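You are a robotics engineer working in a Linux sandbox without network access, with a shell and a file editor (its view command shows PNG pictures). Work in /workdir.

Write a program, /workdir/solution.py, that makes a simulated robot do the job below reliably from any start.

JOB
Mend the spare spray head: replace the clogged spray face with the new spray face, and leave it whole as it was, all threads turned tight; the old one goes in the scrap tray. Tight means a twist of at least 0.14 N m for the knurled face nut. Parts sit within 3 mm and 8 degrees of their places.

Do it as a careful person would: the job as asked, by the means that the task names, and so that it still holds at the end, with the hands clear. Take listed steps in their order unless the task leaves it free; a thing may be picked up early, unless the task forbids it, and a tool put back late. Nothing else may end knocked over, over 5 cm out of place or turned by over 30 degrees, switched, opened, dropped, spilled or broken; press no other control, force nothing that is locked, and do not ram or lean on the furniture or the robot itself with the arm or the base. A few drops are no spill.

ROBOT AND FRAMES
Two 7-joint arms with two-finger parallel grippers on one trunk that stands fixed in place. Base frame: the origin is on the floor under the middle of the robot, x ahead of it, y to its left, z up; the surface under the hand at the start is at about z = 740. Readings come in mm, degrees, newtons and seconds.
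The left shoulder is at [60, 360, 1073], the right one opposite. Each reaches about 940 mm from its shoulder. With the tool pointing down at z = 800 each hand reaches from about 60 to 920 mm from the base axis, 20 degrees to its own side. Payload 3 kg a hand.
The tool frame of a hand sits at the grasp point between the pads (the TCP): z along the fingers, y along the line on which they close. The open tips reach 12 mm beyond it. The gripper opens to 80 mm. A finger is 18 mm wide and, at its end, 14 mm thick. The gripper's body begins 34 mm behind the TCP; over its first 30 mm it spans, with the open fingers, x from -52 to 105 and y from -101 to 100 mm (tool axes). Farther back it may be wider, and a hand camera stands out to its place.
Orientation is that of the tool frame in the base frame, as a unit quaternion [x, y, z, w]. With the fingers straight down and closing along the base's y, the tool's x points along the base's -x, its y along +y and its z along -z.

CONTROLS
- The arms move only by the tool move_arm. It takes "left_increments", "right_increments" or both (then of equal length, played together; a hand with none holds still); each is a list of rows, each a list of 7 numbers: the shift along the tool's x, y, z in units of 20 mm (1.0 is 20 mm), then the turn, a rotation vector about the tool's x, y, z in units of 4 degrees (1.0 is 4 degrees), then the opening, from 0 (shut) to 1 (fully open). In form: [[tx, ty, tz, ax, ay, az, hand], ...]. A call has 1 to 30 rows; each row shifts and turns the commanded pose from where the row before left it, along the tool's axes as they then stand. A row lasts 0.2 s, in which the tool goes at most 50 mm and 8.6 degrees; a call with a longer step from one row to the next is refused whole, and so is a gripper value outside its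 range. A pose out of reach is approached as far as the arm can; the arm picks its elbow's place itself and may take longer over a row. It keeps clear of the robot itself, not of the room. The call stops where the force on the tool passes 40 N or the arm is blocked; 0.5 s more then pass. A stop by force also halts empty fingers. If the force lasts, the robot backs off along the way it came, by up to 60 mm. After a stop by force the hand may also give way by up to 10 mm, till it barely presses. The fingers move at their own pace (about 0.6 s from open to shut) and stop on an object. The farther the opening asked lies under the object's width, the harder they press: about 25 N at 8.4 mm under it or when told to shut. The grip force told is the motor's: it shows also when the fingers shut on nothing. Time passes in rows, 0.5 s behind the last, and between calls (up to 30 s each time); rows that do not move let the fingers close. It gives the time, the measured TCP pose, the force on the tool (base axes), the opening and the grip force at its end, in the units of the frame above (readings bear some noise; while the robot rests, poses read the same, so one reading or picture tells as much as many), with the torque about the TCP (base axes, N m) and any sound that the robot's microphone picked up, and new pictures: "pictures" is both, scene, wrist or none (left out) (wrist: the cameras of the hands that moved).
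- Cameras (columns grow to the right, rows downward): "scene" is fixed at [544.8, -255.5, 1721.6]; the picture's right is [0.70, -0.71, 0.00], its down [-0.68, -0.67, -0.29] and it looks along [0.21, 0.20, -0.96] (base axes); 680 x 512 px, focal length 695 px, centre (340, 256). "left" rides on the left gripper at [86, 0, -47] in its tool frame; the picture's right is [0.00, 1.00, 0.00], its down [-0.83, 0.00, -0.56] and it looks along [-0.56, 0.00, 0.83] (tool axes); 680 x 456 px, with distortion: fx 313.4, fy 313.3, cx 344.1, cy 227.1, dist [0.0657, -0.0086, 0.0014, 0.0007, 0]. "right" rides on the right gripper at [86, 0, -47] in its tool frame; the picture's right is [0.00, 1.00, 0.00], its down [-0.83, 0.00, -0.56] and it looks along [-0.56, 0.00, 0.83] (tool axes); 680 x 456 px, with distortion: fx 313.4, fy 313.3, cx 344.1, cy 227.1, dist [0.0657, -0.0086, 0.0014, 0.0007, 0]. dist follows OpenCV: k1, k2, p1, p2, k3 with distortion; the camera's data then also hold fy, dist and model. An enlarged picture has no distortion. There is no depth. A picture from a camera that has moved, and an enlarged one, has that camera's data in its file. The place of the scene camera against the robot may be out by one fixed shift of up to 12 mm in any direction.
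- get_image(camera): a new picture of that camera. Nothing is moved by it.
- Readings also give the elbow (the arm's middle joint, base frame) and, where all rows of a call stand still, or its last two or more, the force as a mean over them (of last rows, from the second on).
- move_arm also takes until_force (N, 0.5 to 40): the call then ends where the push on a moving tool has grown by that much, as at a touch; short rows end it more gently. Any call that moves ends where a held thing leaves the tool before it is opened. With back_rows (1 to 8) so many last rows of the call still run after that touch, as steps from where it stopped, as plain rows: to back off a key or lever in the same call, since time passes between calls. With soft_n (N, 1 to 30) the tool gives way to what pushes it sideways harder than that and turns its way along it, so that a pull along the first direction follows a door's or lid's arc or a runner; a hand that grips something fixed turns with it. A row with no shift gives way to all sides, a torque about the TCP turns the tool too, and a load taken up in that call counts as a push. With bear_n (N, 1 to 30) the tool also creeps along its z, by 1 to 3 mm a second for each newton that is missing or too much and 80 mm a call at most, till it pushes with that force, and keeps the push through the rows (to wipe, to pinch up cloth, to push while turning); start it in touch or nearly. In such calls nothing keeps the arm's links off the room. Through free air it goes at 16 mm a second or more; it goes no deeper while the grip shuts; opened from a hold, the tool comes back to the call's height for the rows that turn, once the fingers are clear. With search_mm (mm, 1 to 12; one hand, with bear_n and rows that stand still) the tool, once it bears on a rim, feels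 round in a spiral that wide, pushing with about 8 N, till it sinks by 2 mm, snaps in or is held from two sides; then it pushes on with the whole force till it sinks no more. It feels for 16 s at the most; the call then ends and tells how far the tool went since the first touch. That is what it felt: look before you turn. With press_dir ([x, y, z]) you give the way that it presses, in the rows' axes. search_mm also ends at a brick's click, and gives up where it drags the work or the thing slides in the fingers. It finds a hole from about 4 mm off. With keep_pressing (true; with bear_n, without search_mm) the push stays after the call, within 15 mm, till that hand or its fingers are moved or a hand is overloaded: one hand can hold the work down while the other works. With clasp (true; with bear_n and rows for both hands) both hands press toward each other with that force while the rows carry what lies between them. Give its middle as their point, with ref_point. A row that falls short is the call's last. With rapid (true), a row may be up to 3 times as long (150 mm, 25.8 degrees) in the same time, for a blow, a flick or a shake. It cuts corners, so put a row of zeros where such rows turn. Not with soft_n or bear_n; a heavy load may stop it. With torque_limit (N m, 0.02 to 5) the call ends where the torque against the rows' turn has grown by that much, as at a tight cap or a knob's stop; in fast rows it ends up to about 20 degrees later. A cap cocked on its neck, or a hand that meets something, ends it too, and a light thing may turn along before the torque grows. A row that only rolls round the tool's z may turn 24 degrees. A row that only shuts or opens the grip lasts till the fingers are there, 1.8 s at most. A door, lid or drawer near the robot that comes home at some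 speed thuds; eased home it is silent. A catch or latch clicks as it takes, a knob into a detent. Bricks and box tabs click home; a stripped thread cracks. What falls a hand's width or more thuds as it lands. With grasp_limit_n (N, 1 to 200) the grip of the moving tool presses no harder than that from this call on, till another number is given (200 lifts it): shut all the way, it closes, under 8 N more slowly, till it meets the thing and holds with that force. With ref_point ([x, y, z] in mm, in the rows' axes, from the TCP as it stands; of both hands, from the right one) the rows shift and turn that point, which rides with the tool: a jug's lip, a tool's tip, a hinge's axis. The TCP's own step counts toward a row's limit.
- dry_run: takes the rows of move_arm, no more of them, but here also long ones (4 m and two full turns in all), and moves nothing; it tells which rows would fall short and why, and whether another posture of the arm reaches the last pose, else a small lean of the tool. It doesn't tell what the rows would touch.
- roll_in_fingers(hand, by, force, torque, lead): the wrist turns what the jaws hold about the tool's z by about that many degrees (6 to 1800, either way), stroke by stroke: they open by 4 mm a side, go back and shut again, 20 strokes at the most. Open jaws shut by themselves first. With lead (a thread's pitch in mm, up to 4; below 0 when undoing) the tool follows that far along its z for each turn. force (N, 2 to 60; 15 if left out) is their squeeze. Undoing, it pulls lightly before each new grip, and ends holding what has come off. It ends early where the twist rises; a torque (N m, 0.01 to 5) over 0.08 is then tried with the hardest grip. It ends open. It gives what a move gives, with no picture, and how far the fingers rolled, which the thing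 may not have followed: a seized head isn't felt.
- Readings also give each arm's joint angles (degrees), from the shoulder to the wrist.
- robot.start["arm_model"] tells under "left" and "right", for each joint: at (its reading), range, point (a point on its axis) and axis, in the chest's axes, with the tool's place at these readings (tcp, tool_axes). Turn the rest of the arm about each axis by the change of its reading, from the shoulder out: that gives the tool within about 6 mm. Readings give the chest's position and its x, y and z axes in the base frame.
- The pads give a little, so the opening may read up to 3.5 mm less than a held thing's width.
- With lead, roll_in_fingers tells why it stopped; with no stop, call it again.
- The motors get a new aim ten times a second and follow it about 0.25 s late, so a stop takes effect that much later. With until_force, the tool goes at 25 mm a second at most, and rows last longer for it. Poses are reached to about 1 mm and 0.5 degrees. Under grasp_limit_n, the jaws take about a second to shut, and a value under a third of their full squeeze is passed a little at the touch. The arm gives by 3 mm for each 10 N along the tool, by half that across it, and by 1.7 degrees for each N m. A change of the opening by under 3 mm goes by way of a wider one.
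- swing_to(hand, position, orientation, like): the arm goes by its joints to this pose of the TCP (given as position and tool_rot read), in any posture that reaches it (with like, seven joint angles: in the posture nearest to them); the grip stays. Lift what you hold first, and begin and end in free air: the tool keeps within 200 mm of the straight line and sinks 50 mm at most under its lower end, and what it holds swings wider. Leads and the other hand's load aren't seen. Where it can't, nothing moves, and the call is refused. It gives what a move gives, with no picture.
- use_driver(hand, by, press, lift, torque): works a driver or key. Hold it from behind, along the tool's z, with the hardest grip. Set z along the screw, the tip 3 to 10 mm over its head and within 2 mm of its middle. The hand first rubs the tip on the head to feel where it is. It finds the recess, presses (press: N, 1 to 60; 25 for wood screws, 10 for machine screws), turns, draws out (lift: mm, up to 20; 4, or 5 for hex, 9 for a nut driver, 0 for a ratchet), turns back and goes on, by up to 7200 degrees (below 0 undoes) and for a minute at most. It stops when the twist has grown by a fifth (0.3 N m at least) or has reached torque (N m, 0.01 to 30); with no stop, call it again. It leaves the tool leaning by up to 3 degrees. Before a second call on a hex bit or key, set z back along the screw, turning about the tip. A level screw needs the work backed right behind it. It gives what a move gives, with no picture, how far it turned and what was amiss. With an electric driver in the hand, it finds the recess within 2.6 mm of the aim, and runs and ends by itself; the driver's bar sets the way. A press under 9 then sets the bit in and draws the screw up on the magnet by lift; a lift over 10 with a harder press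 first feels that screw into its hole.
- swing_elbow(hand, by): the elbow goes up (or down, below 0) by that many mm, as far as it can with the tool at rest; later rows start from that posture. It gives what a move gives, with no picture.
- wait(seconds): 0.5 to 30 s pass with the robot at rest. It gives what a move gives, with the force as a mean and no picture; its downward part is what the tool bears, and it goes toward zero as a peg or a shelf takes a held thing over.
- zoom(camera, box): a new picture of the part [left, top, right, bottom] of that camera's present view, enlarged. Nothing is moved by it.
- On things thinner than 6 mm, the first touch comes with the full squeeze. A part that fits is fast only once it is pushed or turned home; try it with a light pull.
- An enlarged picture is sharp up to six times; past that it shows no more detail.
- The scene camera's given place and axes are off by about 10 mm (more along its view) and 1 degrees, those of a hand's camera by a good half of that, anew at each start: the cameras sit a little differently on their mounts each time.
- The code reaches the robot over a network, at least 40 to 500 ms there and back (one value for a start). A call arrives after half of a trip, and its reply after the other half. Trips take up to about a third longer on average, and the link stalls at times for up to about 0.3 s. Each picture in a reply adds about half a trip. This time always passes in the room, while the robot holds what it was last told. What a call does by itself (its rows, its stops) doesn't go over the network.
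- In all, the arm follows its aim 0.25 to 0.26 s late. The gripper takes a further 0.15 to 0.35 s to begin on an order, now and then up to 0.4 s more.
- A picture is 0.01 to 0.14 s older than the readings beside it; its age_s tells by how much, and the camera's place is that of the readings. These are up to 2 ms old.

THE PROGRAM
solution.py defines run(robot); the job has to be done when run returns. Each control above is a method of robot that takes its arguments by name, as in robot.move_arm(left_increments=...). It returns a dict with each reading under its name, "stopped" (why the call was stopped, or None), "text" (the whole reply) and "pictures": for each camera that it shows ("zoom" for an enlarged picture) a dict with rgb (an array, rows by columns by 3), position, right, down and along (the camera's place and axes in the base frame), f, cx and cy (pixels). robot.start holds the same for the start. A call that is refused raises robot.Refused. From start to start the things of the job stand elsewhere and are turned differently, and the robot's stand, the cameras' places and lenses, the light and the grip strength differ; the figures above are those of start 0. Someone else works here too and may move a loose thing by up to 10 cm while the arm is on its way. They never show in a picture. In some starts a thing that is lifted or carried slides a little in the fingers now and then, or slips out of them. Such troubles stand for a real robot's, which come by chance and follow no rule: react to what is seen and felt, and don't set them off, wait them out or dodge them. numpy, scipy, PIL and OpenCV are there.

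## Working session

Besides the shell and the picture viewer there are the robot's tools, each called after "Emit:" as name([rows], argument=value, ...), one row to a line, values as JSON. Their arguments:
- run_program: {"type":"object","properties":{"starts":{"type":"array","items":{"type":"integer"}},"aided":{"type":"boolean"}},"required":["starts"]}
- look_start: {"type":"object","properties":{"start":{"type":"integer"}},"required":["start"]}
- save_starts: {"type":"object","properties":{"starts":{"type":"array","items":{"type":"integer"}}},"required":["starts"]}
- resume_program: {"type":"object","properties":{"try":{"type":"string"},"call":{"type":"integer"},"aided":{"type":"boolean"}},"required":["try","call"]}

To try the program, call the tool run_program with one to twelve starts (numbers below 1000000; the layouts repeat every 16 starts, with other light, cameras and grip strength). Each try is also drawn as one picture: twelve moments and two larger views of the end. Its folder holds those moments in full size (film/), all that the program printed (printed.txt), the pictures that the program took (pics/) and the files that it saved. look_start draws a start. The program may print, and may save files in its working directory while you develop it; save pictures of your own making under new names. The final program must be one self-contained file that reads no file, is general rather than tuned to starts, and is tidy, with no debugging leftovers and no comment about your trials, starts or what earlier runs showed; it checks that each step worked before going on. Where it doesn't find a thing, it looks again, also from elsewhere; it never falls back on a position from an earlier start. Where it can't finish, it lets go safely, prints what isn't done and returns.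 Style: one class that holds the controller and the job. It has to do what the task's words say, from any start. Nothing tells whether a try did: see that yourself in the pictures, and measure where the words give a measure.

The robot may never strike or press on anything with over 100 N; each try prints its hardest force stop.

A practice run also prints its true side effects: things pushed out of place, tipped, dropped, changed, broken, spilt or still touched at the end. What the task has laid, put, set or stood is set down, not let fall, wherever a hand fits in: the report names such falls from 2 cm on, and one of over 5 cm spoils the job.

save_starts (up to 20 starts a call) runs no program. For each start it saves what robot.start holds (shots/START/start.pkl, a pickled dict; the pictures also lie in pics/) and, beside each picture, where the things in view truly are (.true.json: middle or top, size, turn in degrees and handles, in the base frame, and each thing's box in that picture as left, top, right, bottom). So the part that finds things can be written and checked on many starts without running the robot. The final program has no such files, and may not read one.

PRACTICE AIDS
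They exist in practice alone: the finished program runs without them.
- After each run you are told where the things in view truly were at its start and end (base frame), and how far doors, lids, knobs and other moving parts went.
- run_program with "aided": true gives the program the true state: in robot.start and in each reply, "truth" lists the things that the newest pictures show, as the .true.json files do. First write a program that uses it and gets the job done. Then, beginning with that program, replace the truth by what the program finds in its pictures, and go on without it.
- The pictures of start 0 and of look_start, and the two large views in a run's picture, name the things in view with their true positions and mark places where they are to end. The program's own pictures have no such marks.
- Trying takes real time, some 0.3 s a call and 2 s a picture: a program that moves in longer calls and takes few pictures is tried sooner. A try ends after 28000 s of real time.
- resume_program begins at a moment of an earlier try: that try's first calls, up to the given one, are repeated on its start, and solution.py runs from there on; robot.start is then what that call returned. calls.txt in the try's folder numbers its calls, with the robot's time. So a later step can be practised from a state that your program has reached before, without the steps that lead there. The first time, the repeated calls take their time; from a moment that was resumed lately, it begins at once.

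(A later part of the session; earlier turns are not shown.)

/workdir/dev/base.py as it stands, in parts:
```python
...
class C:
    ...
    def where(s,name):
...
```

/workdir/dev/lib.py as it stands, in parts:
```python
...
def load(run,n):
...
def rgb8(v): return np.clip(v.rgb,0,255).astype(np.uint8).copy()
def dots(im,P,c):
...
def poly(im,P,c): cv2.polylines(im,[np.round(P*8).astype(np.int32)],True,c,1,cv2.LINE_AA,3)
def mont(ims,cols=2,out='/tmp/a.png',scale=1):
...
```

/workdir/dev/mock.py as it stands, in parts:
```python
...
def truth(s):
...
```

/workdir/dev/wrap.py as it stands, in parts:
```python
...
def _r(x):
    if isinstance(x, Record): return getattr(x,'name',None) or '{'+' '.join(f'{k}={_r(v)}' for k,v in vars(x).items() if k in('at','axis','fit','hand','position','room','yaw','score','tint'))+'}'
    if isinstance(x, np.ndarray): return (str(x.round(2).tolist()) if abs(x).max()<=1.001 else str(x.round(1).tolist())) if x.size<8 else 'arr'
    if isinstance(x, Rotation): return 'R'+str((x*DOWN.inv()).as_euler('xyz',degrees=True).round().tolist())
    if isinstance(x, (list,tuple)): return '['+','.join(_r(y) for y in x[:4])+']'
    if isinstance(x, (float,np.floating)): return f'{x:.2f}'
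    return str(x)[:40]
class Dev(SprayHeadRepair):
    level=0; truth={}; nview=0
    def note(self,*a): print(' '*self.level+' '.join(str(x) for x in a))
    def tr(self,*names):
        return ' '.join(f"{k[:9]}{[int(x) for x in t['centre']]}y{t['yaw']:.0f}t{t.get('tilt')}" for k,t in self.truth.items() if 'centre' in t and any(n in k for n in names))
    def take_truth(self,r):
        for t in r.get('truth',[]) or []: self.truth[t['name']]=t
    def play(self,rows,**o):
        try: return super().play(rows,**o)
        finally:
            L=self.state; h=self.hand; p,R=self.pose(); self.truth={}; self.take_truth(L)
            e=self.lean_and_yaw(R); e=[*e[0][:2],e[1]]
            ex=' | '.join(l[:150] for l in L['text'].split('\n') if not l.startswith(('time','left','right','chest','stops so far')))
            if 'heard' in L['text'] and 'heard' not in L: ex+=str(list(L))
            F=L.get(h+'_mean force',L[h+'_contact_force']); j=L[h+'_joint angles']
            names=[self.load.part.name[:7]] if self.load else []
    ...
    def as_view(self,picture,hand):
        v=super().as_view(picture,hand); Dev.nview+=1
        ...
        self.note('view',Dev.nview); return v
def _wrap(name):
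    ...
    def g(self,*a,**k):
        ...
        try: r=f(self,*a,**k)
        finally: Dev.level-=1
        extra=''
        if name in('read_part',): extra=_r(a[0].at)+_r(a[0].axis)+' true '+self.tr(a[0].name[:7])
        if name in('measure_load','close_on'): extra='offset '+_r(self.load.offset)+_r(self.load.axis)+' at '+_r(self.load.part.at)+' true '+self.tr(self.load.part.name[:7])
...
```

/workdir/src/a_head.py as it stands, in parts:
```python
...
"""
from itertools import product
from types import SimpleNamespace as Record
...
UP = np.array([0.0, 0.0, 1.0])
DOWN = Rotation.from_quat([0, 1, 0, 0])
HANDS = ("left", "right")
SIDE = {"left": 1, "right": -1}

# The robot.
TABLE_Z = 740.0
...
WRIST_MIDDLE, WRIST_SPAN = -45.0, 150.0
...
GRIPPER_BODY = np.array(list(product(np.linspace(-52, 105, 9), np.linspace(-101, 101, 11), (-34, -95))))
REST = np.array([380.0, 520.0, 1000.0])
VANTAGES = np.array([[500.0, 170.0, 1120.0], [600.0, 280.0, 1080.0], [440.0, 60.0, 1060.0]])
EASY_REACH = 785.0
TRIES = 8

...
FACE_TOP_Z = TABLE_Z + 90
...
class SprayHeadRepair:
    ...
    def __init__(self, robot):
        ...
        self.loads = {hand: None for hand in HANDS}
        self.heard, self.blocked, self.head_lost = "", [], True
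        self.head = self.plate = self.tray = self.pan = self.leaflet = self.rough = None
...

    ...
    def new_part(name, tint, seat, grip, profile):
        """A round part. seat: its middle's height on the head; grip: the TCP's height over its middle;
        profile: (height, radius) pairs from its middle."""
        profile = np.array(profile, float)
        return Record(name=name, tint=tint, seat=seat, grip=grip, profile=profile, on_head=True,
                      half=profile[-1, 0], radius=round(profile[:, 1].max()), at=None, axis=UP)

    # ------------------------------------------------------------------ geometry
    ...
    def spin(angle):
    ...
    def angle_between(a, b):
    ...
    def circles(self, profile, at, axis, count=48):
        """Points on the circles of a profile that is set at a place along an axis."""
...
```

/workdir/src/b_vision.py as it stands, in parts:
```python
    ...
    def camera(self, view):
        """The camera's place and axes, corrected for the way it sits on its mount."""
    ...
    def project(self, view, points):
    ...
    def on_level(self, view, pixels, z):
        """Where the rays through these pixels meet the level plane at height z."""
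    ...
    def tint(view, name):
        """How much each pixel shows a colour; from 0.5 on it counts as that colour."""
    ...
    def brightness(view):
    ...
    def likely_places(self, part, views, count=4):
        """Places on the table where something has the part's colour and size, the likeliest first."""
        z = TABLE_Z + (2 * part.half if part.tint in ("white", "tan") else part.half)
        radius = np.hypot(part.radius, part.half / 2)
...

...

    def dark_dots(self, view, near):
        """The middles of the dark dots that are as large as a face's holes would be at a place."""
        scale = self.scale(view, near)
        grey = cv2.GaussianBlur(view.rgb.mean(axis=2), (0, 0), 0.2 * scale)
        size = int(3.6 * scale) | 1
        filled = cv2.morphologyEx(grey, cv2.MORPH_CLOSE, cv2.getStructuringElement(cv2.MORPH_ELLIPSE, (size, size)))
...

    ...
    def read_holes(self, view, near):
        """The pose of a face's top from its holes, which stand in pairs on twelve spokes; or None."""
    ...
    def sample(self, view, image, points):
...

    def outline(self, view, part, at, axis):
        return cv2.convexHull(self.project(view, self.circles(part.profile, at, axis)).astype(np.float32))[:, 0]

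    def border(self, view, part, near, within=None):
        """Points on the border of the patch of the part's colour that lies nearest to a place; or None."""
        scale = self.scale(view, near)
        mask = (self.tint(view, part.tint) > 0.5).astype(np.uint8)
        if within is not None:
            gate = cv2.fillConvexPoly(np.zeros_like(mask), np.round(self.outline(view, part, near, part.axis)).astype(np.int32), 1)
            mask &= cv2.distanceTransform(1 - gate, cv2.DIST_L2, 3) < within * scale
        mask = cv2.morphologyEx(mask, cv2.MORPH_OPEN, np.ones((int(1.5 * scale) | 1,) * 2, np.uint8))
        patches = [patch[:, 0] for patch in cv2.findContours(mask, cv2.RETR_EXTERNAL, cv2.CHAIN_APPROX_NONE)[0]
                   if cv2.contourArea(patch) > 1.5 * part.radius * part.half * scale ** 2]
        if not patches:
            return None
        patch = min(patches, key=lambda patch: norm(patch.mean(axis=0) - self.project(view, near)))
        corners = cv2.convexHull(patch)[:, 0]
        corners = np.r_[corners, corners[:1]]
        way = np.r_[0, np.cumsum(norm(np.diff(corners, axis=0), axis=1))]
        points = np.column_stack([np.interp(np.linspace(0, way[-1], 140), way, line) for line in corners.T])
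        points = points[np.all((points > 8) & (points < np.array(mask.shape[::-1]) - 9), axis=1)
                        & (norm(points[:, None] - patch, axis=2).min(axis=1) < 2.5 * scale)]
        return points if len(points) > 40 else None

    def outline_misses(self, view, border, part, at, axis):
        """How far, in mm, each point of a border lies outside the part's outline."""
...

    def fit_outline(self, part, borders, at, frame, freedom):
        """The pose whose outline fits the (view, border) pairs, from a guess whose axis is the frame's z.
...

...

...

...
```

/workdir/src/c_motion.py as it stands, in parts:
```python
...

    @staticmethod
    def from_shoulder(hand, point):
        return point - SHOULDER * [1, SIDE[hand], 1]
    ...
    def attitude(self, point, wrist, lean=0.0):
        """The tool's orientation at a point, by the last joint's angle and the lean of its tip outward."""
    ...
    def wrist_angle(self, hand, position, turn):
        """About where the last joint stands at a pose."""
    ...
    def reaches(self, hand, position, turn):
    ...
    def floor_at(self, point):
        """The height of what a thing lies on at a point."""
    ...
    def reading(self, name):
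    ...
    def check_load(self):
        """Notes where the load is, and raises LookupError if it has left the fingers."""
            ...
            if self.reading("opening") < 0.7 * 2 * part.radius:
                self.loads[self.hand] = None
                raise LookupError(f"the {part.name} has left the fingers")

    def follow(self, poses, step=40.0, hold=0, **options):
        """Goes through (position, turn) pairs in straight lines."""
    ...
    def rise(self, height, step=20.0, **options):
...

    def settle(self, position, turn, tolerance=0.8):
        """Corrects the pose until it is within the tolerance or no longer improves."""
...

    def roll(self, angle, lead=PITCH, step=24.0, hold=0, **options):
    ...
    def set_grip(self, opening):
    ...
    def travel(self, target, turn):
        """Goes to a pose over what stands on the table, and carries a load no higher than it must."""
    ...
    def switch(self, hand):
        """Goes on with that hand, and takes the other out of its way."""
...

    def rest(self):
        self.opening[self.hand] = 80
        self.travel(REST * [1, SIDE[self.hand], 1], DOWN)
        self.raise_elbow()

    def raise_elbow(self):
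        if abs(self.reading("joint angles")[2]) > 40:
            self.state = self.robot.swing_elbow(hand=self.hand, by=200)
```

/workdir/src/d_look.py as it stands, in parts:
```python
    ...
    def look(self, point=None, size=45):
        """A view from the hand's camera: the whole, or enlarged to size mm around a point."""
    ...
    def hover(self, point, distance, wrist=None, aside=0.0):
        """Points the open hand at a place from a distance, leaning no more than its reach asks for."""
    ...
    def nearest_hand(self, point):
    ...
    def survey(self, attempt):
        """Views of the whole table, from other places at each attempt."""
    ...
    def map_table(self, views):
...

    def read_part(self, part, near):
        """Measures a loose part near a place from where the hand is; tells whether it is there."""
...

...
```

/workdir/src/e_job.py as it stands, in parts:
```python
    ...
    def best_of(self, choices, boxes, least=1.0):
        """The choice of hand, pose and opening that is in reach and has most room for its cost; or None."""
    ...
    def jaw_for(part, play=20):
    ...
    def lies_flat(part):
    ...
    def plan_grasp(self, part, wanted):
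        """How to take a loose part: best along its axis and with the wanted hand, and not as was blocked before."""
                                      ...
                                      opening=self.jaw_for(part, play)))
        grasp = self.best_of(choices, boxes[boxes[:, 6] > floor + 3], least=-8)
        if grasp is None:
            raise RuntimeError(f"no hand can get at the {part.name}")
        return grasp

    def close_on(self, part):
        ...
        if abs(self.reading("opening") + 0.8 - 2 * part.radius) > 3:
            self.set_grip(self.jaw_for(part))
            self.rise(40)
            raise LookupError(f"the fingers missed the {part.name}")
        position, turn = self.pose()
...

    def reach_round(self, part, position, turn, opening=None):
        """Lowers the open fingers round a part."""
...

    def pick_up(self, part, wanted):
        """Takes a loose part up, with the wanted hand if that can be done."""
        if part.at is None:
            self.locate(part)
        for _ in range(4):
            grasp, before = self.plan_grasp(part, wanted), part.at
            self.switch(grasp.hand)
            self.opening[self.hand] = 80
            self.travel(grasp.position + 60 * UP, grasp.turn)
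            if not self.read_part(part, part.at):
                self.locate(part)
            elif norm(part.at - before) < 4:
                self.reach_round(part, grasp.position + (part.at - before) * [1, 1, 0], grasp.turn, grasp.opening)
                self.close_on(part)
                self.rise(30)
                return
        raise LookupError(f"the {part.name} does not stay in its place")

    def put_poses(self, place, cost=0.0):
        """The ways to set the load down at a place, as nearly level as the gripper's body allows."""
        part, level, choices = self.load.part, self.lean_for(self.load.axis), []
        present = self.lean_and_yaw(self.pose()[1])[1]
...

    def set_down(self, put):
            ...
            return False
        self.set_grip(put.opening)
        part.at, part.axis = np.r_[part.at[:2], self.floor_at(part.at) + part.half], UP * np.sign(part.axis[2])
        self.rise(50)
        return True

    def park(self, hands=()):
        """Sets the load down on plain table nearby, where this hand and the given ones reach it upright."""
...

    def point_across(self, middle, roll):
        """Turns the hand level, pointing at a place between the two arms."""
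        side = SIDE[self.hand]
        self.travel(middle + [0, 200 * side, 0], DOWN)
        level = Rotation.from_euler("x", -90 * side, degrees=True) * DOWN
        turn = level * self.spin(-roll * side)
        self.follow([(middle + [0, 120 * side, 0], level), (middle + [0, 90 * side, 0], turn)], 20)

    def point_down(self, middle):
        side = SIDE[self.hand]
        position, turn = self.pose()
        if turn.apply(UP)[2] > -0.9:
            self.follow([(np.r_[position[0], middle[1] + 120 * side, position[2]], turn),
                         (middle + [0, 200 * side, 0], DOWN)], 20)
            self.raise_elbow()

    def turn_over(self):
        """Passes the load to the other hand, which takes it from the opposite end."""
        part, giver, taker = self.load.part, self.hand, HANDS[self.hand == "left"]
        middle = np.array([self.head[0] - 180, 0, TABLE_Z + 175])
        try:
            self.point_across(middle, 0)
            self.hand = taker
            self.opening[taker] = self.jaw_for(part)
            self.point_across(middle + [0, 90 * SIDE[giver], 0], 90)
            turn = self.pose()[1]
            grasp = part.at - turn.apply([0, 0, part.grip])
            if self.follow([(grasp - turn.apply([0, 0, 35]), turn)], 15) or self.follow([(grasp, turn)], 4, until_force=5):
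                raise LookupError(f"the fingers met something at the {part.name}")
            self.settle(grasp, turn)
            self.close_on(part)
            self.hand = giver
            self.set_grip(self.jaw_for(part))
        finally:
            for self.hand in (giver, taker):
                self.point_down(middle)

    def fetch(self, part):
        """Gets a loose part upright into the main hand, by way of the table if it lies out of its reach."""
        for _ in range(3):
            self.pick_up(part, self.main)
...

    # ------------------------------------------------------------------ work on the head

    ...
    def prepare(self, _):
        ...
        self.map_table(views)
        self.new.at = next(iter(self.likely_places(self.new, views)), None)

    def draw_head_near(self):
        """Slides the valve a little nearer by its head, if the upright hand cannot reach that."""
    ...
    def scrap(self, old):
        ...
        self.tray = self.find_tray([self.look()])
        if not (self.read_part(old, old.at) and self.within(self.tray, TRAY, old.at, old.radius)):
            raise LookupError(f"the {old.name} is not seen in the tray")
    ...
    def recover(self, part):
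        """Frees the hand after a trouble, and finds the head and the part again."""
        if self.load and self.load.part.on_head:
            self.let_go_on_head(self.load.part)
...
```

```bash
cd /workdir && sed -n '/> turn_over/,$p' runs/012_start2/printed.txt | grep -v "^  File\|^   *self\.\|~~\|\^\^" | cut -c1-190 | awk 'NR<=45 || /turn_over|point_|SHOT|view|FAIL/ || NR>125'
```

```text
> turn_over
 > point_across [555.3, 0.0, 915.0] 0
  . t84 n11 l 554.8,202.5,913.0 e-0.1,-0.2,-0 F0.3,0.3,-0.6 Tz0.06 o45.7 g31.9 j-2,133,0,38,17 el1374  new spray[556, 202, 906]y-14t0
  . t87 n14 l 555.4,88.0,914.8 e-90.0,-0.0,0 F-0.7,-0.9,-0.4 Tz0.01 o45.7 g32.6 j12,126,94,81,-66 el1305  new spray[556, 81, 915]y0t90
 > point_across [555.3, 90.0, 915.0] 90
  . t91 n16 r 558.1,-111.7,916.4 e0.0,0.1,-0 F0.2,0.4,0.7 Tz0.01 o67.8 g0.1 j37,125,-15,42,37 el1354  
  . t97 n24 r 556.1,-0.7,912.4 e89.9,-0.3,-90 F-0.4,-0.1,0.2 Tz-0.01 o67.8 g0.1 j72,123,59,28,32 el1133  
 . t98 n3 r 555.6,38.6,915.1 e89.9,-0.3,-90 F-0.8,-0.2,-0.4 Tz0.01 o67.8 g0.1 j73,120,61,24,30 el1121  
 . t100 n9 r 556.8,75.0,914.0 e89.9,-0.3,-90 F0.0,-0.8,1.0 Tz-0.01 o67.8 g0.1 j75,116,62,21,29 el1108  
 . t101 n1 r 555.4,74.4,914.1 e90.1,-0.4,-91 F-0.4,0.4,-0.5 Tz0.02 o67.8 g0.1 j75,116,62,21,29 el1106  
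 . t102 n1 r 556.1,73.1,915.2 e89.9,-0.4,-90 F-0.8,1.3,0.8 Tz0.01 o67.8 g0.0 j75,116,62,21,29 el1108  
 . t103 n1 r 556.2,73.1,915.2 e89.9,-0.5,-90 F-0.9,1.2,-0.5 Tz0.02 o67.8 g0.0 j75,116,62,21,29 el1108  
 . t104 n1 r 555.4,73.5,914.9 e90.1,0.5,-90 F0.4,-1.2,0.0 Tz-0.01 o67.8 g0.2 j74,116,62,22,30 el1110  
 > close_on new spray face
  . t106 n1 r 555.9,73.8,914.7 e90.1,0.5,-90 F0.2,-0.2,-0.1 Tz0.0 o45.9 g31.7 j74,116,62,22,30 el1109  
 < close_on None offset [0.1, -0.0, 7.5][-0.0, 0.01, 1.0] at [555.8, 81.3, 914.8] true new spray[556, 82, 915]y0t90 cpu0.0
 . t107 n1 l 555.1,89.1,914.5 e-90.0,-0.3,0 F-0.0,0.2,0.0 Tz-0.02 o67.8 g0.1 j12,126,94,82,-65 el1309  
 > point_down [555.3, 0.0, 915.0]
  . t111 n14 l 555.7,199.4,915.5 e0.2,-0.3,-0 F-0.7,0.8,0.0 Tz0.01 o67.8 g0.0 j-2,133,0,38,18 el1374  
 > point_down [555.3, 0.0, 915.0]
  . t117 n26 r 552.9,-201.1,916.0 e-0.2,0.0,-0 F0.3,-0.4,-1.0 Tz-0.02 o45.9 g32.8 j56,133,-20,40,32 el1365  new spray[553, -201, 908]y104t180
. t122 n15 l 382.1,519.7,1000.3 e0.1,0.3,-0 F0.4,0.6,-0.5 Tz0.04 o79.5 g0.0 j-23,158,-15,52,-15 el1386  
> park
 > set_down {hand=right position=[560.1, -220.0, 753.6] room=20}
  . t124 n5 r 558.7,-220.2,794.8 e-0.1,0.1,-0 F-0.2,-0.5,-0.6 Tz0.01 o45.9 g31.9 j26,131,-29,26,36 el1315  new spray[559, -220, 787]y104t180
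  . t126 n6 r 560.5,-219.6,766.8 e-0.1,0.1,-0 F0.3,-0.1,-0.2 Tz0.04 o45.9 g32.1 j24,130,-33,24,40 el1298  new spray[561, -220, 759]y104t180
  . t129 n11 r 560.7,-219.7,754.3 e-0.1,0.1,-0 F0.9,-0.1,-0.1 Tz-0.02 o45.9 g31.9 j22,129,-35,23,40 el1287 stopped in row 9 (right hand): the force on the tool changed by as much as was aske
  . t130 n1 r 559.8,-219.4,754.2 e-0.1,0.1,-0 F-0.0,-0.1,0.2 Tz0.01 o61.8 g0.0 j22,129,-35,22,41 el1290  
  . t132 n3 r 560.4,-217.1,803.2 e-0.1,-0.1,-0 F0.2,-0.2,-0.8 Tz-0.01 o61.8 g0.0 j28,131,-29,27,37 el1318  
 < set_down True  cpu0.0
> hover [560.6, -219.7, 746.0] 70 30
 . t133 n4 r 560.8,-220.2,816.9 e-0.0,-0.1,-14 F0.2,0.5,-0.1 Tz0.02 o79.9 g0.1 j27,132,-24,28,47 el1325  
view 14
SHOT 
> hover [560.6, -219.7, 746.0] 70 -60
 . t137 n13 r 561.9,-221.9,815.7 e0.1,0.1,76 F0.0,-0.1,-1.1 Tz0.03 o79.9 g0.1 j42,130,-40,32,-33 el1315  
view 15
SHOT 
> hover [560.6, -219.7, 746.0] 130 -120
 . t140 n10 r 559.9,-220.0,876.2 e0.0,0.0,136 F0.5,-0.1,0.5 Tz0.03 o79.9 g0.1 j63,131,-42,42,-91 el1325  
view 16
SHOT 
> take_off knurled face nut
 > unscrew
  . t145 n20 r 380.8,-519.3,999.9 e-0.1,0.2,-0 F0.3,0.7,0.2 Tz-0.02 o79.9 g0.0 j124,155,-43,64,7 el1321  
   view 17
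   . t248 n2 l 734.7,68.1,855.3 e-0.3,0.0,52 F-2.0,-3.9,0.5 Tz0.01 o21.2 g32.1 j-40,77,38,60,57 el1196  
  < comes_off False  cpu0.0
  . t249 n1 l 734.9,69.3,855.2 e-0.1,-0.0,52 F-0.4,-1.0,-0.4 Tz0.02 o36.4 g0.0 j-40,77,38,60,57 el1196  
  . t252 n10 l 736.8,67.9,856.6 e-0.2,-0.1,171 F-1.0,1.2,0.2 Tz-0.01 o36.4 g0.1 j-1,78,1,54,-166 el1226  
  . t253 n1 l 736.0,69.7,854.1 e0.2,0.1,172 F-0.5,0.2,0.2 Tz-0.01 o36.4 g0.1 j-1,78,1,54,-165 el1224  
  . t254 n1 l 735.0,68.6,855.4 e0.1,0.1,172 F0.2,-0.4,1.0 Tz0.02 o36.4 g0.1 j-1,78,1,54,-165 el1225  
  > close_on knurled face nut
   . t255 n1 l 735.0,68.8,855.4 e0.1,0.1,172 F-0.2,0.4,0.8 Tz0.01 o21.4 g31.7 j-1,79,1,54,-165 el1225  
  < close_on None offset [0.6, -0.0, 8.9][-0.02, 0.01, -1.0] at [735.6, 68.8, 846.5] true  cpu0.0
  . t258 n10 l 734.9,69.0,856.2 e-0.1,-0.3,52 F2.9,0.9,-0.1 Tz-0.01 o21.4 g31.2 j-40,78,38,60,57 el1199  
  > comes_off
   . t260 n5 l 734.7,69.3,858.5 e-0.2,-0.2,52 F3.3,-1.4,-1.6 Tz0.02 o21.4 g31.2 j-40,78,38,60,57 el1200  
  < comes_off True  cpu0.0
 . t261 n2 l 733.4,68.2,872.4 e-0.1,-0.2,52 F0.0,-0.7,-1.5 Tz0.0 o21.4 g31.9 j-42,78,39,62,57 el1204  
> turn_over
 > point_across [555.6, 0.0, 915.0] 0
  . t264 n10 l 555.4,201.9,915.6 e-0.1,0.5,-0 F0.5,-0.3,-0.4 Tz0.01 o21.4 g31.8 j-50,132,17,40,6 el1366  
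  . t267 n14 l 557.8,89.0,915.4 e-89.7,-0.1,0 F0.5,0.5,-0.9 Tz0.02 o21.4 g31.5 j-24,126,105,97,-63 el1298  
 > point_across [555.6, 90.0, 915.0] 90
  . t271 n16 r 557.4,-111.1,916.9 e0.2,-0.2,-0 F-0.5,0.0,0.7 Tz0.02 o41.8 g0.0 j133,125,22,43,12 el1352  
  . t276 n24 r 552.2,2.8,914.2 e89.9,0.5,-90 F0.1,-0.1,0.2 Tz0.02 o41.8 g0.1 j142,123,120,99,32 el1279  
 . t278 n3 r 558.8,34.7,917.9 e89.8,0.4,-90 F0.2,0.7,0.2 Tz0.0 o41.8 g0.0 j141,120,124,97,34 el1274  
 . t280 n10 r 558.3,72.1,915.0 e89.8,0.5,-90 F-0.2,-0.5,-0.5 Tz-0.04 o41.8 g0.1 j143,117,128,94,36 el1267  
 . t282 n1 r 557.8,71.0,914.7 e90.5,0.4,-90 F-0.4,-1.0,-0.7 Tz0.0 o41.8 g0.0 j143,117,128,95,36 el1263  
 . t282 n1 r 556.8,71.6,915.5 e89.6,0.4,-90 F0.2,-0.6,-0.2 Tz0.03 o41.8 g0.2 j142,118,128,94,35 el1263  
 > close_on knurled face nut
  . t284 n1 r 556.9,71.5,915.0 e89.5,0.2,-90 F1.1,0.1,-0.2 Tz0.02 o21.1 g33.8 j142,118,128,94,35 el1265  
 < close_on None offset [0.4, 0.0, 8.6][0.0, 0.03, 1.0] at [557.2, 80.1, 915.3] true  cpu0.0
 . t286 n1 l 558.3,87.8,915.1 e-89.7,-0.0,0 F-0.8,0.2,-0.0 Tz0.01 o42.4 g0.0 j-24,126,105,97,-63 el1303  
 > point_down [555.6, 0.0, 915.0]
  . t289 n14 l 554.8,200.3,915.5 e-0.1,-0.3,0 F0.6,-0.3,-0.4 Tz0.02 o42.4 g0.1 j-51,133,17,39,6 el1370  
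 > point_down [555.6, 0.0, 915.0]
  . t295 n25 r 556.3,-149.1,917.4 e56.0,22.1,-48 F0.1,0.8,0.7 Tz-0.02 o0.2 g4.7 j117,117,84,104,10 el1274 heard: thud | stopped in row 17 (right hand): the held thing left the tool; the comm
FAIL the knurled face nut has left the fingers Traceback (most recent call last):
    try: r=f(self,*a,**k)
    try: r=f(self,*a,**k)
                 (middle + [0, 200 * side, 0], DOWN)], 20)
    return self.play(rows + [np.zeros(6)] * hold, **options)
    try: return super().play(rows,**o)
    raise LookupError(f"the {part.name} has left the fingers")
LookupError: the knurled face nut has left the fingers
```

View /workdir/runs/012_start2/film.png

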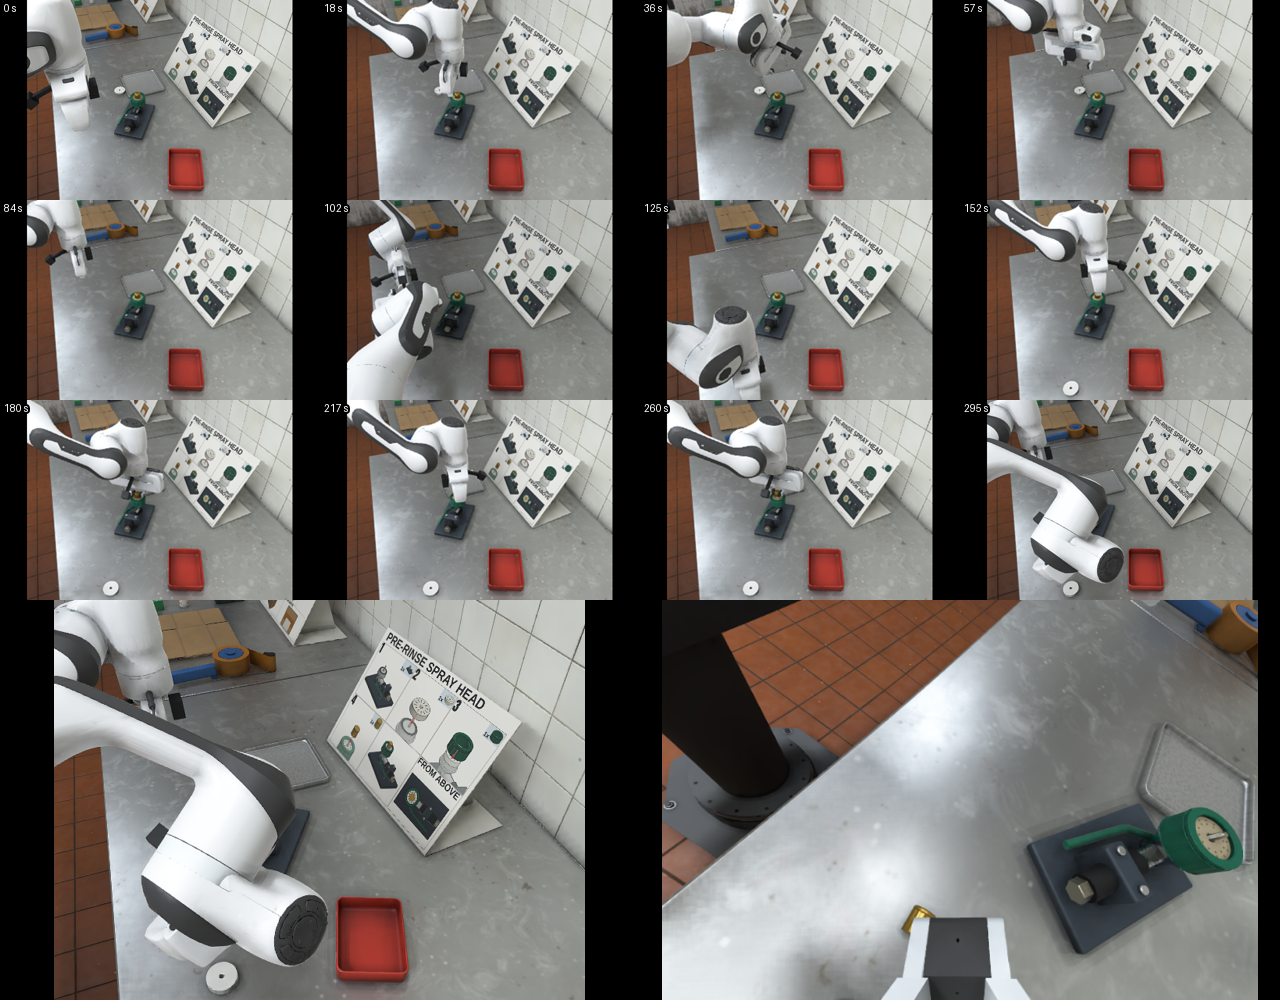

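```bash
cd /workdir && cat > /tmp/t2.py <<'E'
exec(open('/workdir/dev/lib.py').read())
ims=[]
for run,n in (('012_start2',13),('012_start2',14),('012_start2',15),('012_start2',16)):
    J,v,D=load(run,n)
    ims.append(rgb8(v))
    t=J.tint(v,'white'); ims.append(cv2.applyColorMap((t*255).astype(np.uint8),cv2.COLORMAP_JET)[...,::-1])
mont(ims,4,scale=0.6)
E
python3 /tmp/t2.py
```

```text
(no output)
```

View /tmp/a.png

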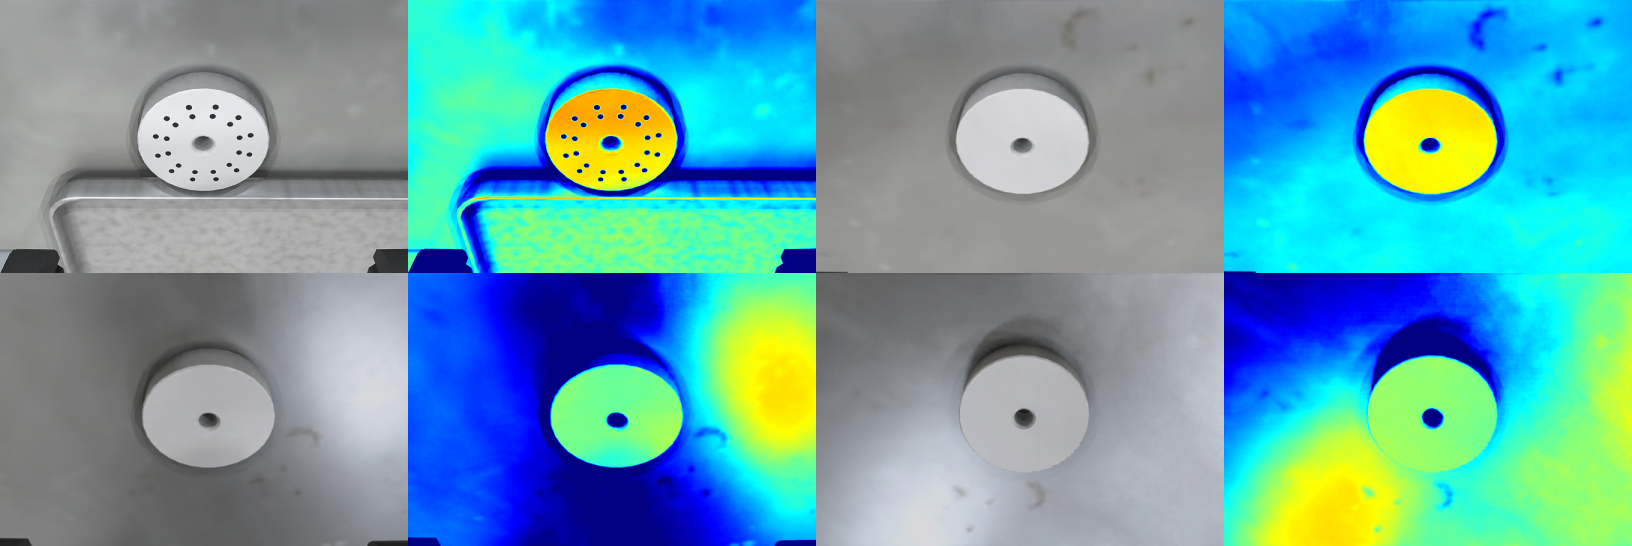

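```bash
cd /workdir && python3 - <<'E'
p='/workdir/src/a_head.py'; s=open(p).read()
s=s.replace('''SIDE = {"left": 1, "right": -1}
''','''SIDE = {"left": 1, "right": -1}
OTHER = {"left": "right", "right": "left"}
''')
s=s.replace("TRIES = 8","TRIES = 12")
s=s.replace('''        """A round part. seat: its middle's height on the head; grip: the TCP's height over its middle;
        profile: (height, radius) pairs from its middle."""
        profile = np.array(profile, float)
        return Record(name=name, tint=tint, seat=seat, grip=grip, profile=profile, on_head=True,
                      half=profile[-1, 0], radius=round(profile[:, 1].max()), at=None, axis=UP)
''','''        """A round part. seat: its middle's height on the head; grip: the TCP's height over its middle;
        profile: (height, radius) pairs from its middle; axis: where its top points; sure: whether that is known."""
        profile = np.array(profile, float)
        return Record(name=name, tint=tint, seat=seat, grip=grip, profile=profile, is_face=tint in ("tan", "white"),
                      half=profile[-1, 0], radius=round(profile[:, 1].max()), on_head=True, at=None, axis=UP, sure=True)
''')
open(p,'w').write(s)

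p='/workdir/src/b_vision.py'; s=open(p).read()
s=s.replace('(2 * part.half if part.tint in ("white", "tan") else part.half)','part.half * (1 + part.is_face)')
old=s[s.index("    def dark_dots("):s.index("    @staticmethod\n    def hole_places")]
new='''    def dark_dots(self, view, near, width=2.0):
        """The middles of the dark dots that would be about that wide at a place."""
        scale = self.scale(view, near) * width / 2
        grey = cv2.GaussianBlur(view.rgb.mean(axis=2), (0, 0), 0.2 * scale)
        size = int(3.6 * scale) | 1
        filled = cv2.morphologyEx(grey, cv2.MORPH_CLOSE, cv2.getStructuringElement(cv2.MORPH_ELLIPSE, (size, size)))
        depth = (filled - grey) / (filled + 10)
        deepest = cv2.dilate(depth, np.ones((size // 2 | 1,) * 2, np.uint8))
        _, _, stats, middles = cv2.connectedComponentsWithStats((depth > np.maximum(0.07, deepest / 2)).astype(np.uint8))
        area, box = stats[:, 4] / scale ** 2, stats[:, 2:4] / scale
        return middles[(area > 0.8) & (area < 6) & (box.max(axis=1) < 3.4) & (area > 0.5 * box.prod(axis=1))]

'''
s=s.replace(old,new)
old=s[s.index("    def outline(self"):s.index("    def border(")]
new='''    def outline(self, view, part, at, axis):
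        """The corners of a part's outline in a view. Of a face, only the upper rim stands out."""
        profile = part.profile[-1:] * [np.sign(axis[2]), 1] if part.is_face else part.profile
        return cv2.convexHull(self.project(view, self.circles(profile, at, axis)).astype(np.float32))[:, 0]

    def plain_rim(self, view, part, near):
        """Points on the rim of a face that shows its plain side: the first sharp step on each ray from its bore."""
        scale, best, least = self.scale(view, near), None, 0.5
        bright = cv2.GaussianBlur(self.brightness(view), (0, 0), 0.25 * scale)
        radii, angles = np.arange(8, 40, 0.25), np.radians(np.arange(0, 360, 4))
        rays = np.c_[np.cos(angles), np.sin(angles)]
        for bore in self.dark_dots(view, near, 6.5):
            pixels = (bore + scale * radii[:, None] * rays[:, None]).astype(np.float32)
            line = cv2.remap(bright, pixels[..., 0], pixels[..., 1], cv2.INTER_LINEAR, borderMode=cv2.BORDER_REPLICATE)
            steps = abs(line[:, 4:] - line[:, :-4])
            peaks = (steps > 0.05) & (steps >= cv2.dilate(steps, np.ones((1, 7), np.uint8)))
            reach = np.where(peaks.any(axis=1), radii[2 + peaks.argmax(axis=1)], np.inf)
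            good = (reach > 11) & (reach < 38)
            rough = np.mean(~good | (abs(np.where(good, reach, 0) - np.roll(reach, 1)) > 1))
            red, _, blue = np.median(view.rgb[tuple(np.clip(pixels[:, 8].T[::-1].astype(int), 0, 455))], axis=0)
            if rough < least and ((red - blue) / (red + blue) > 0.07) == (part is self.old):
                best, least = bore + scale * reach[good, None] * rays[good], rough
        return best

'''
s=s.replace(old,new)
s=s.replace('''        scale = self.scale(view, near)
        mask = (self.tint(view, part.tint) > 0.5).astype(np.uint8)
''','''        if part.is_face:
            return self.plain_rim(view, part, near)
        scale = self.scale(view, near)
        mask = (self.tint(view, part.tint) > 0.5).astype(np.uint8)
''')
old=s[s.index("    def fit_outline("):]
new='''    def fit_outline(self, part, borders, at, axis, freedom, frame=DOWN):
        """The pose whose outline fits the (view, border) pairs, from a guess.
        freedom: how far the guess may be off along the frame's axes, and about them."""
        def pose(x):
            return at + frame.apply(x[:3]), Rotation.from_rotvec(frame.apply(x[3:6]), degrees=True).apply(axis)

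        def misses(x):
            return np.concatenate([self.outline_misses(view, border, part, *pose(x)) for view, border in borders]) - x[6]

        def residuals(x, blur):
            miss = misses(x - 100) / blur
            return np.r_[np.sign(miss) * np.sqrt(np.log1p(miss ** 2)), 3 * (x - 100) / np.r_[freedom, 0.1]]

        x = np.zeros(7)
        for blur in (2.0, 0.25):
            x = least_squares(residuals, x + 100, args=(blur,), diff_step=5e-4, max_nfev=25).x - 100
        place, direction = pose(x)
        return Record(at=place, axis=direction, fit=np.mean(abs(misses(x)) < 0.6), miss=np.mean(np.minimum(abs(misses(x)), 1)))

    def crossing(self, borders):
        """The point nearest to the rays through the middles of the (view, border) pairs."""
        across, sums = np.zeros((3, 3)), np.zeros(3)
        for view, border in borders:
            origin = self.camera(view)[0]
            ray = self.on_level(view, border.mean(axis=0)[None], TABLE_Z)[0] - origin
            aside = np.eye(3) - np.outer(ray, ray) / (ray @ ray)
            across, sums = across + aside, sums + aside @ origin
        return np.linalg.solve(across, sums)

    def top_is_up(self, view, part):
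        """Whether a ring or a nut that lies flat shows its top, which is smooth where its underside is open."""
        inner, outer = (np.log(10 + self.sample(view, view.rgb.mean(axis=2), self.circles([(part.half, radius)], part.at, UP)))
                        for radius in ((22.6, 26.5) if part is self.ring else (2, 6.5)))
        return np.median(outer - inner)
'''
s=s.replace(old,new)
open(p,'w').write(s)

p='/workdir/src/d_look.py'; s=open(p).read()
old=s[s.index("    def read_part("):]
new='''    def read_face(self, view, part, near):
        """Notes a face's pose if it shows its holes in a view; tells whether it does."""
        face = self.read_holes(view, near + part.half * UP)
        if face is None or face.tint != part.tint:
            return False
        self.note_pose(part, face.at - part.half * face.axis, face.axis)
        return True

    def note_pose(self, part, at, axis):
        """Notes how a part lies; what is nearly flat is flat."""
        flat = abs(axis[2]) > np.cos(np.arctan(2.5 / part.radius))
        part.at, part.axis = at.copy(), UP * np.sign(axis[2]) if flat else axis
        resting = self.floor_at(at) + self.depth(part, part.axis)
        if abs(at[2] - resting) < 2:
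            part.at[2] = resting

    def read_part(self, part):
        """Measures a loose part again, from where the hand is; tells whether it still lies about as noted."""
        view = self.look(part.at, part.radius + 28)
        if part.is_face and part.axis[2] > 0:
            return self.read_face(view, part, part.at)
        border = self.border(view, part, part.at)
        if border is None:
            return False
        fit = self.fit_outline(part, [(view, border)], part.at, part.axis, [10, 10, 0.05, 0.2, 0.2, 10])
        if fit.fit < 0.65 or norm(fit.at - part.at) > 8:
            return False
        part.at, part.axis = fit.at, part.axis if self.lies_flat(part) else fit.axis
        return True

    def examine(self, part, near):
        """Measures a loose part near a place, in any pose, from two sides; tells whether it is there."""
        if not self.reaches(self.hand, near + 100 * UP, self.attitude(near, 0, 20)):
            self.switch(self.nearest_hand(near))
        borders, way = [], np.sign(self.wrist_angle(self.hand, *self.pose()) - WRIST_MIDDLE)
        for wrist, size in ((60, 45), (-60, 35)):
            self.hover(near, 115, WRIST_MIDDLE + way * wrist)
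            view = self.look(near, part.radius + size)
            if part.is_face and self.read_face(view, part, near):
                return True
            border = self.border(view, part, near)
            if border is None:
                return False
            borders.append((view, border))
            near = self.on_level(view, border.mean(axis=0)[None], near[2])[0]
        axes = [-UP] if part.is_face else [UP, *map(self.heading, (0, 45, 90, 135))]
        fit = min((self.fit_outline(part, borders, self.crossing(borders), axis, [10, 10, 10, 60, 60, 60])
                   for axis in axes), key=lambda fit: fit.miss)
        if fit.fit < 0.6 or not TABLE_Z < fit.at[2] < FACE_TOP_Z + 50:
            return False
        self.note_pose(part, fit.at, fit.axis)
        if not part.is_face and self.lies_flat(part):
            print("TOP", [self.top_is_up(view, part) for view, _ in borders])
            part.axis = UP if self.top_is_up(borders[1][0], part) < 0.2 else -UP
        return True

    def likely_spots(self, part):
        """Places where a loose part may be: where it was last, round about, on the head, and all over the table."""
        if part.at is not None:
            last = np.r_[part.at[:2], TABLE_Z + part.half]
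            yield last
            yield from self.likely_places(part, [self.look()], 2)
            if norm((last - self.head)[:2]) < 100:
                yield self.head
        for attempt in range(len(VANTAGES)):
            views = self.survey(attempt)
            self.map_table(views)
            yield from self.likely_places(part, views)

    def locate(self, part):
        if not any(self.examine(part, place) for place in self.likely_spots(part)):
            raise RuntimeError(f"the {part.name} is not found")
        part.sure = True

    def measure_load(self):
        """Looks whether the load has slid in the fingers, and notes how it lies now."""
        load, (position, turn) = self.load, self.pose()
        part, found = load.part, None
        view = self.look(part.at, part.radius + 16)
        if part.is_face:
            face = self.read_holes(view, part.at + part.half * part.axis)
            found = face and Record(at=face.at - part.half * face.axis, axis=face.axis, fit=1)
        elif (border := self.border(view, part, part.at, within=10)) is not None:
            found = self.fit_outline(part, [(view, border)], part.at, part.axis, [3, 0.3, 3, 0.5, 8, 0.5], turn)
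            if found.fit > 0.5 and norm(found.at - part.at) < 2 and self.angle_between(found.axis, part.axis) < 7:
                return
        if found and found.fit > 0.5:
            load.offset, load.axis = turn.inv().apply(found.at - position), turn.inv().apply(found.axis)
            self.check_load()
        elif self.doubted is not part:
            self.doubted = part
            raise LookupError(f"the {part.name} lies askew in the fingers")
        self.doubted = None
'''
s=s.replace(old,new)
open(p,'w').write(s)

p='/workdir/src/a_head.py'; s=open(p).read()
s=s.replace('''self.heard, self.blocked, self.head_lost = "", [], True''','''self.heard, self.blocked, self.doubted, self.head_lost = "", [], None, True''')
open(p,'w').write(s)

p='/workdir/src/c_motion.py'; s=open(p).read()
old=s[s.index("    def rest(self):"):]
new='''    def rest(self):
        """Takes the empty hand out of the way, with the arm in an easy posture."""
        if self.pose()[1].apply(UP)[2] > -0.5:
            self.back_off(60)
        self.opening[self.hand], place = 80, REST * [1, SIDE[self.hand], 1]
        self.travel(place, DOWN)
        if abs(self.reading("joint angles")[2]) > 45:
            with suppress(self.robot.Refused):
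                self.state = self.robot.swing_to(hand=self.hand, position=place.tolist(), orientation=DOWN.as_quat().tolist(),
                                                 like=list(self.robot.start[f"{self.hand}_joint angles"]))
'''
s=s.replace(old,new)
s=s.replace('''    def settle(self''','''    def back_off(self, way):
        position, turn = self.pose()
        self.follow([(position - way * turn.apply(UP), turn)], 20)

    def settle(self''')
s=s.replace('''                self.loads[self.hand] = None
                raise''','''                self.loads[self.hand], part.sure = None, False
                raise''')
open(p,'w').write(s)
p='/workdir/src/a_head.py'; s=open(p).read()
s=s.replace("from itertools import product","from contextlib import suppress\nfrom itertools import product")
s=s.replace("REST = np.array([380.0, 520.0, 1000.0])","REST = np.array([470.0, 520.0, 1000.0])")
open(p,'w').write(s)

p='/workdir/src/e_job.py'; s=open(p).read()
s=s.replace('''            self.set_grip(self.jaw_for(part))
            self.rise(40)
            raise LookupError(f"the fingers missed''','''            self.set_grip(self.jaw_for(part))
            self.back_off(40)
            raise LookupError(f"the fingers missed''')
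s=s.replace('''        grasp = self.best_of(choices, boxes[boxes[:, 6] > floor + 3], least=-8)
        if grasp is None:
            raise RuntimeError(f"no hand can get at the {part.name}")
        return grasp
''','''        return self.best_of(choices, boxes[boxes[:, 6] > floor + 3], least=-8)
''')
old=s[s.index("    def pick_up("):s.index("    def put_poses(")]
new='''    def pick_up(self, part, wanted):
        """Takes a loose part up, with the wanted hand if that can be done."""
        for _ in range(4):
            if not part.sure:
                self.locate(part)
            grasp, before = self.plan_grasp(part, wanted), part.at
            if grasp is None:
                raise RuntimeError(f"no hand can get at the {part.name}")
            self.switch(grasp.hand)
            self.opening[self.hand] = 80
            self.travel(grasp.position + 60 * UP, grasp.turn)
            part.sure = self.read_part(part)
            if part.sure and norm(part.at - before) < 4:
                self.reach_round(part, grasp.position + (part.at - before) * [1, 1, 0], grasp.turn, grasp.opening)
                self.close_on(part)
                part.sure = self.lies_flat(part)
                self.rise(30)
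                return
        raise LookupError(f"the {part.name} does not stay in its place")

'''
s=s.replace(old,new)
s=s.replace('''        self.set_grip(put.opening)
        part.at, part.axis =''','''        self.set_grip(put.opening)
        part.sure = part.sure and abs(part.axis[2]) > 0.95
        part.at, part.axis =''')
old=s[s.index("    def point_across("):s.index("    # ------------------------------------------------------------------ work on the head")]
new='''    def point_across(self, middle, roll):
        """Turns the hand level, so that it points at a place between the two arms from 90 mm away."""
        side = SIDE[self.hand]
        self.travel(middle + [0, 200 * side, 0], DOWN)
        level = Rotation.from_euler("x", -90 * side, degrees=True) * DOWN
        if self.follow([(middle + [0, 120 * side, 0], level), (middle + [0, 90 * side, 0], level * self.spin(-roll * side))], 20):
            raise LookupError("something is in the hand's way")

    def turn_over(self):
        """Passes the load to the other hand, which takes it from the opposite end."""
        part, giver = self.load.part, self.hand
        self.point_across(np.array([self.head[0] - 180, -90 * SIDE[giver], TABLE_Z + 175]), 0)
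        self.hand = OTHER[giver]
        self.opening[self.hand] = self.jaw_for(part)
        self.point_across(part.at, 90)
        turn = self.pose()[1]
        grasp = part.at - turn.apply([0, 0, part.grip])
        if self.follow([(grasp - turn.apply([0, 0, 35]), turn)], 15) or self.follow([(grasp, turn)], 4, until_force=5):
            raise LookupError(f"the fingers met something at the {part.name}")
        self.settle(grasp, turn, 1.5)
        self.close_on(part)
        self.hand = giver
        self.set_grip(self.jaw_for(part))
        self.switch(OTHER[giver])

    def fetch(self, part):
        """Gets a loose part upright into the main hand. One that is out of its reach or on its side goes
        by way of the table, and one that is upside down by way of the other hand."""
        for _ in range(6):
            if not part.sure:
                self.locate(part)
            self.pick_up(part, OTHER[self.main] if part.axis[2] == -1 else self.main)
            if part.sure and self.angle_between(self.load.axis, UP) < 5:
                self.turn_over()
            if part.sure and self.angle_between(self.load.axis, -UP) < 5 and self.hand == self.main:
                return
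            self.park(HANDS if part.sure and self.load.axis[2] > 0 else [self.main])
        raise LookupError(f"the {part.name} does not get upright into the right hand")

'''
s=s.replace(old,new)
s=s.replace('''        self.new.at = next(iter(self.likely_places(self.new, views)), None)
''','''        self.new.at = next(iter(self.likely_places(self.new, views)), None)
        self.new.sure = self.new.at is not None
''')
s=s.replace("self.read_part(old, old.at)","self.read_part(old)")
s=s.replace('''        """Frees the hand after a trouble, and finds the head and the part again."""
''','''        """Frees the hands after a trouble, and finds the head and the part again."""
        holder = next((hand for hand in HANDS if self.loads[hand]), self.hand)
        self.hand = OTHER[holder]
        self.switch(holder)
''')
open(p,'w').write(s)

p='/workdir/dev/wrap.py'; s=open(p).read()
s=s.replace("if name in('read_part',):","if name in('read_part','examine'):")
s=s.replace("in('at','axis','fit',","in('at','axis','fit','miss',")
s=s.replace('''        for t in r.get('truth',[]) or []: self.truth[t['name']]=t
''','''        for t in r.get('truth',[]) or []:
            self.truth[t['name']]=t
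            if 'centre' in t:
                o=Dev.seen.get(t['name']); Dev.seen[t['name']]=t
                if any(l and l.part.name==t['name'] for l in self.loads.values()): Dev.seen.pop(t['name'])
                elif o and norm(np.array(o['centre'])-t['centre'])>4: self.note('MOVED',t['name'],o['centre'],t['centre'],t['yaw']-o['yaw'],'tilt',t.get('tilt'))
        for l in self.loads.values():
            if l: Dev.seen.pop(l.part.name,None)
''')
s=s.replace("level=0; truth={}; nview=0","level=0; truth={}; nview=0; seen={}")
open(p,'w').write(s)
E
cat > /tmp/t2.py <<'E'
exec(open('/workdir/dev/lib.py').read())
ims=[];B=[]
near=np.array([560,-219.5,746])
for run,n in (('012_start2',14),('012_start2',15),('012_start2',16)):
    J,v,D=load(run,n); im=rgb8(v); t=time.time()
    d=J.dark_dots(v,near,6.5); b=J.border(v,J.new,near); print(len(d),b is not None and len(b),J.border(v,J.old,near) is None,time.time()-t)
    dots(im,d,(0,0,255)); dots(im,b,(255,0,0)); B.append((v,b))
    f=J.fit_outline(J.new,[(v,b)],near,-UP,[10,10,.05,.2,.2,10]); print(f); poly(im,J.outline(v,J.new,f.at,f.axis),(255,255,0)); ims.append(im)
for bb in (B[:2],B[1:]): print(J.crossing(bb),J.fit_outline(J.new,bb,J.crossing(bb),-UP,[10,10,10,60,60,60]))
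mont(ims,3,scale=0.7)
E
python3 /tmp/t2.py
```

```text
3 90 True 0.6503031253814697
namespace(at=array([ 560.64, -218.89,  746.  ]), axis=array([ 0., -0., -1.]), fit=np.float64(0.9666666666666667), miss=np.float64(0.10832295607220094))
2 90 True 0.6528146266937256
namespace(at=array([ 561.07, -219.45,  746.  ]), axis=array([ 0.,  0., -1.]), fit=np.float64(1.0), miss=np.float64(0.08917677605747622))
2 82 True 0.5856740474700928
namespace(at=array([ 561.37, -219.26,  746.  ]), axis=array([ 0.,  0., -1.]), fit=np.float64(0.926829268292683), miss=np.float64(0.18802101091952833))
[ 560.92 -219.06  749.52] namespace(at=array([ 561.13, -218.98,  745.45]), axis=array([ 0.01,  0.01, -1.  ]), fit=np.float64(0.9777777777777777), miss=np.float64(0.1075579486943264))
[ 561.24 -220.22  750.01] namespace(at=array([ 561.2 , -218.99,  745.48]), axis=array([ 0.01,  0.01, -1.  ]), fit=np.float64(0.9767441860465116), miss=np.float64(0.14304119523418582))
```

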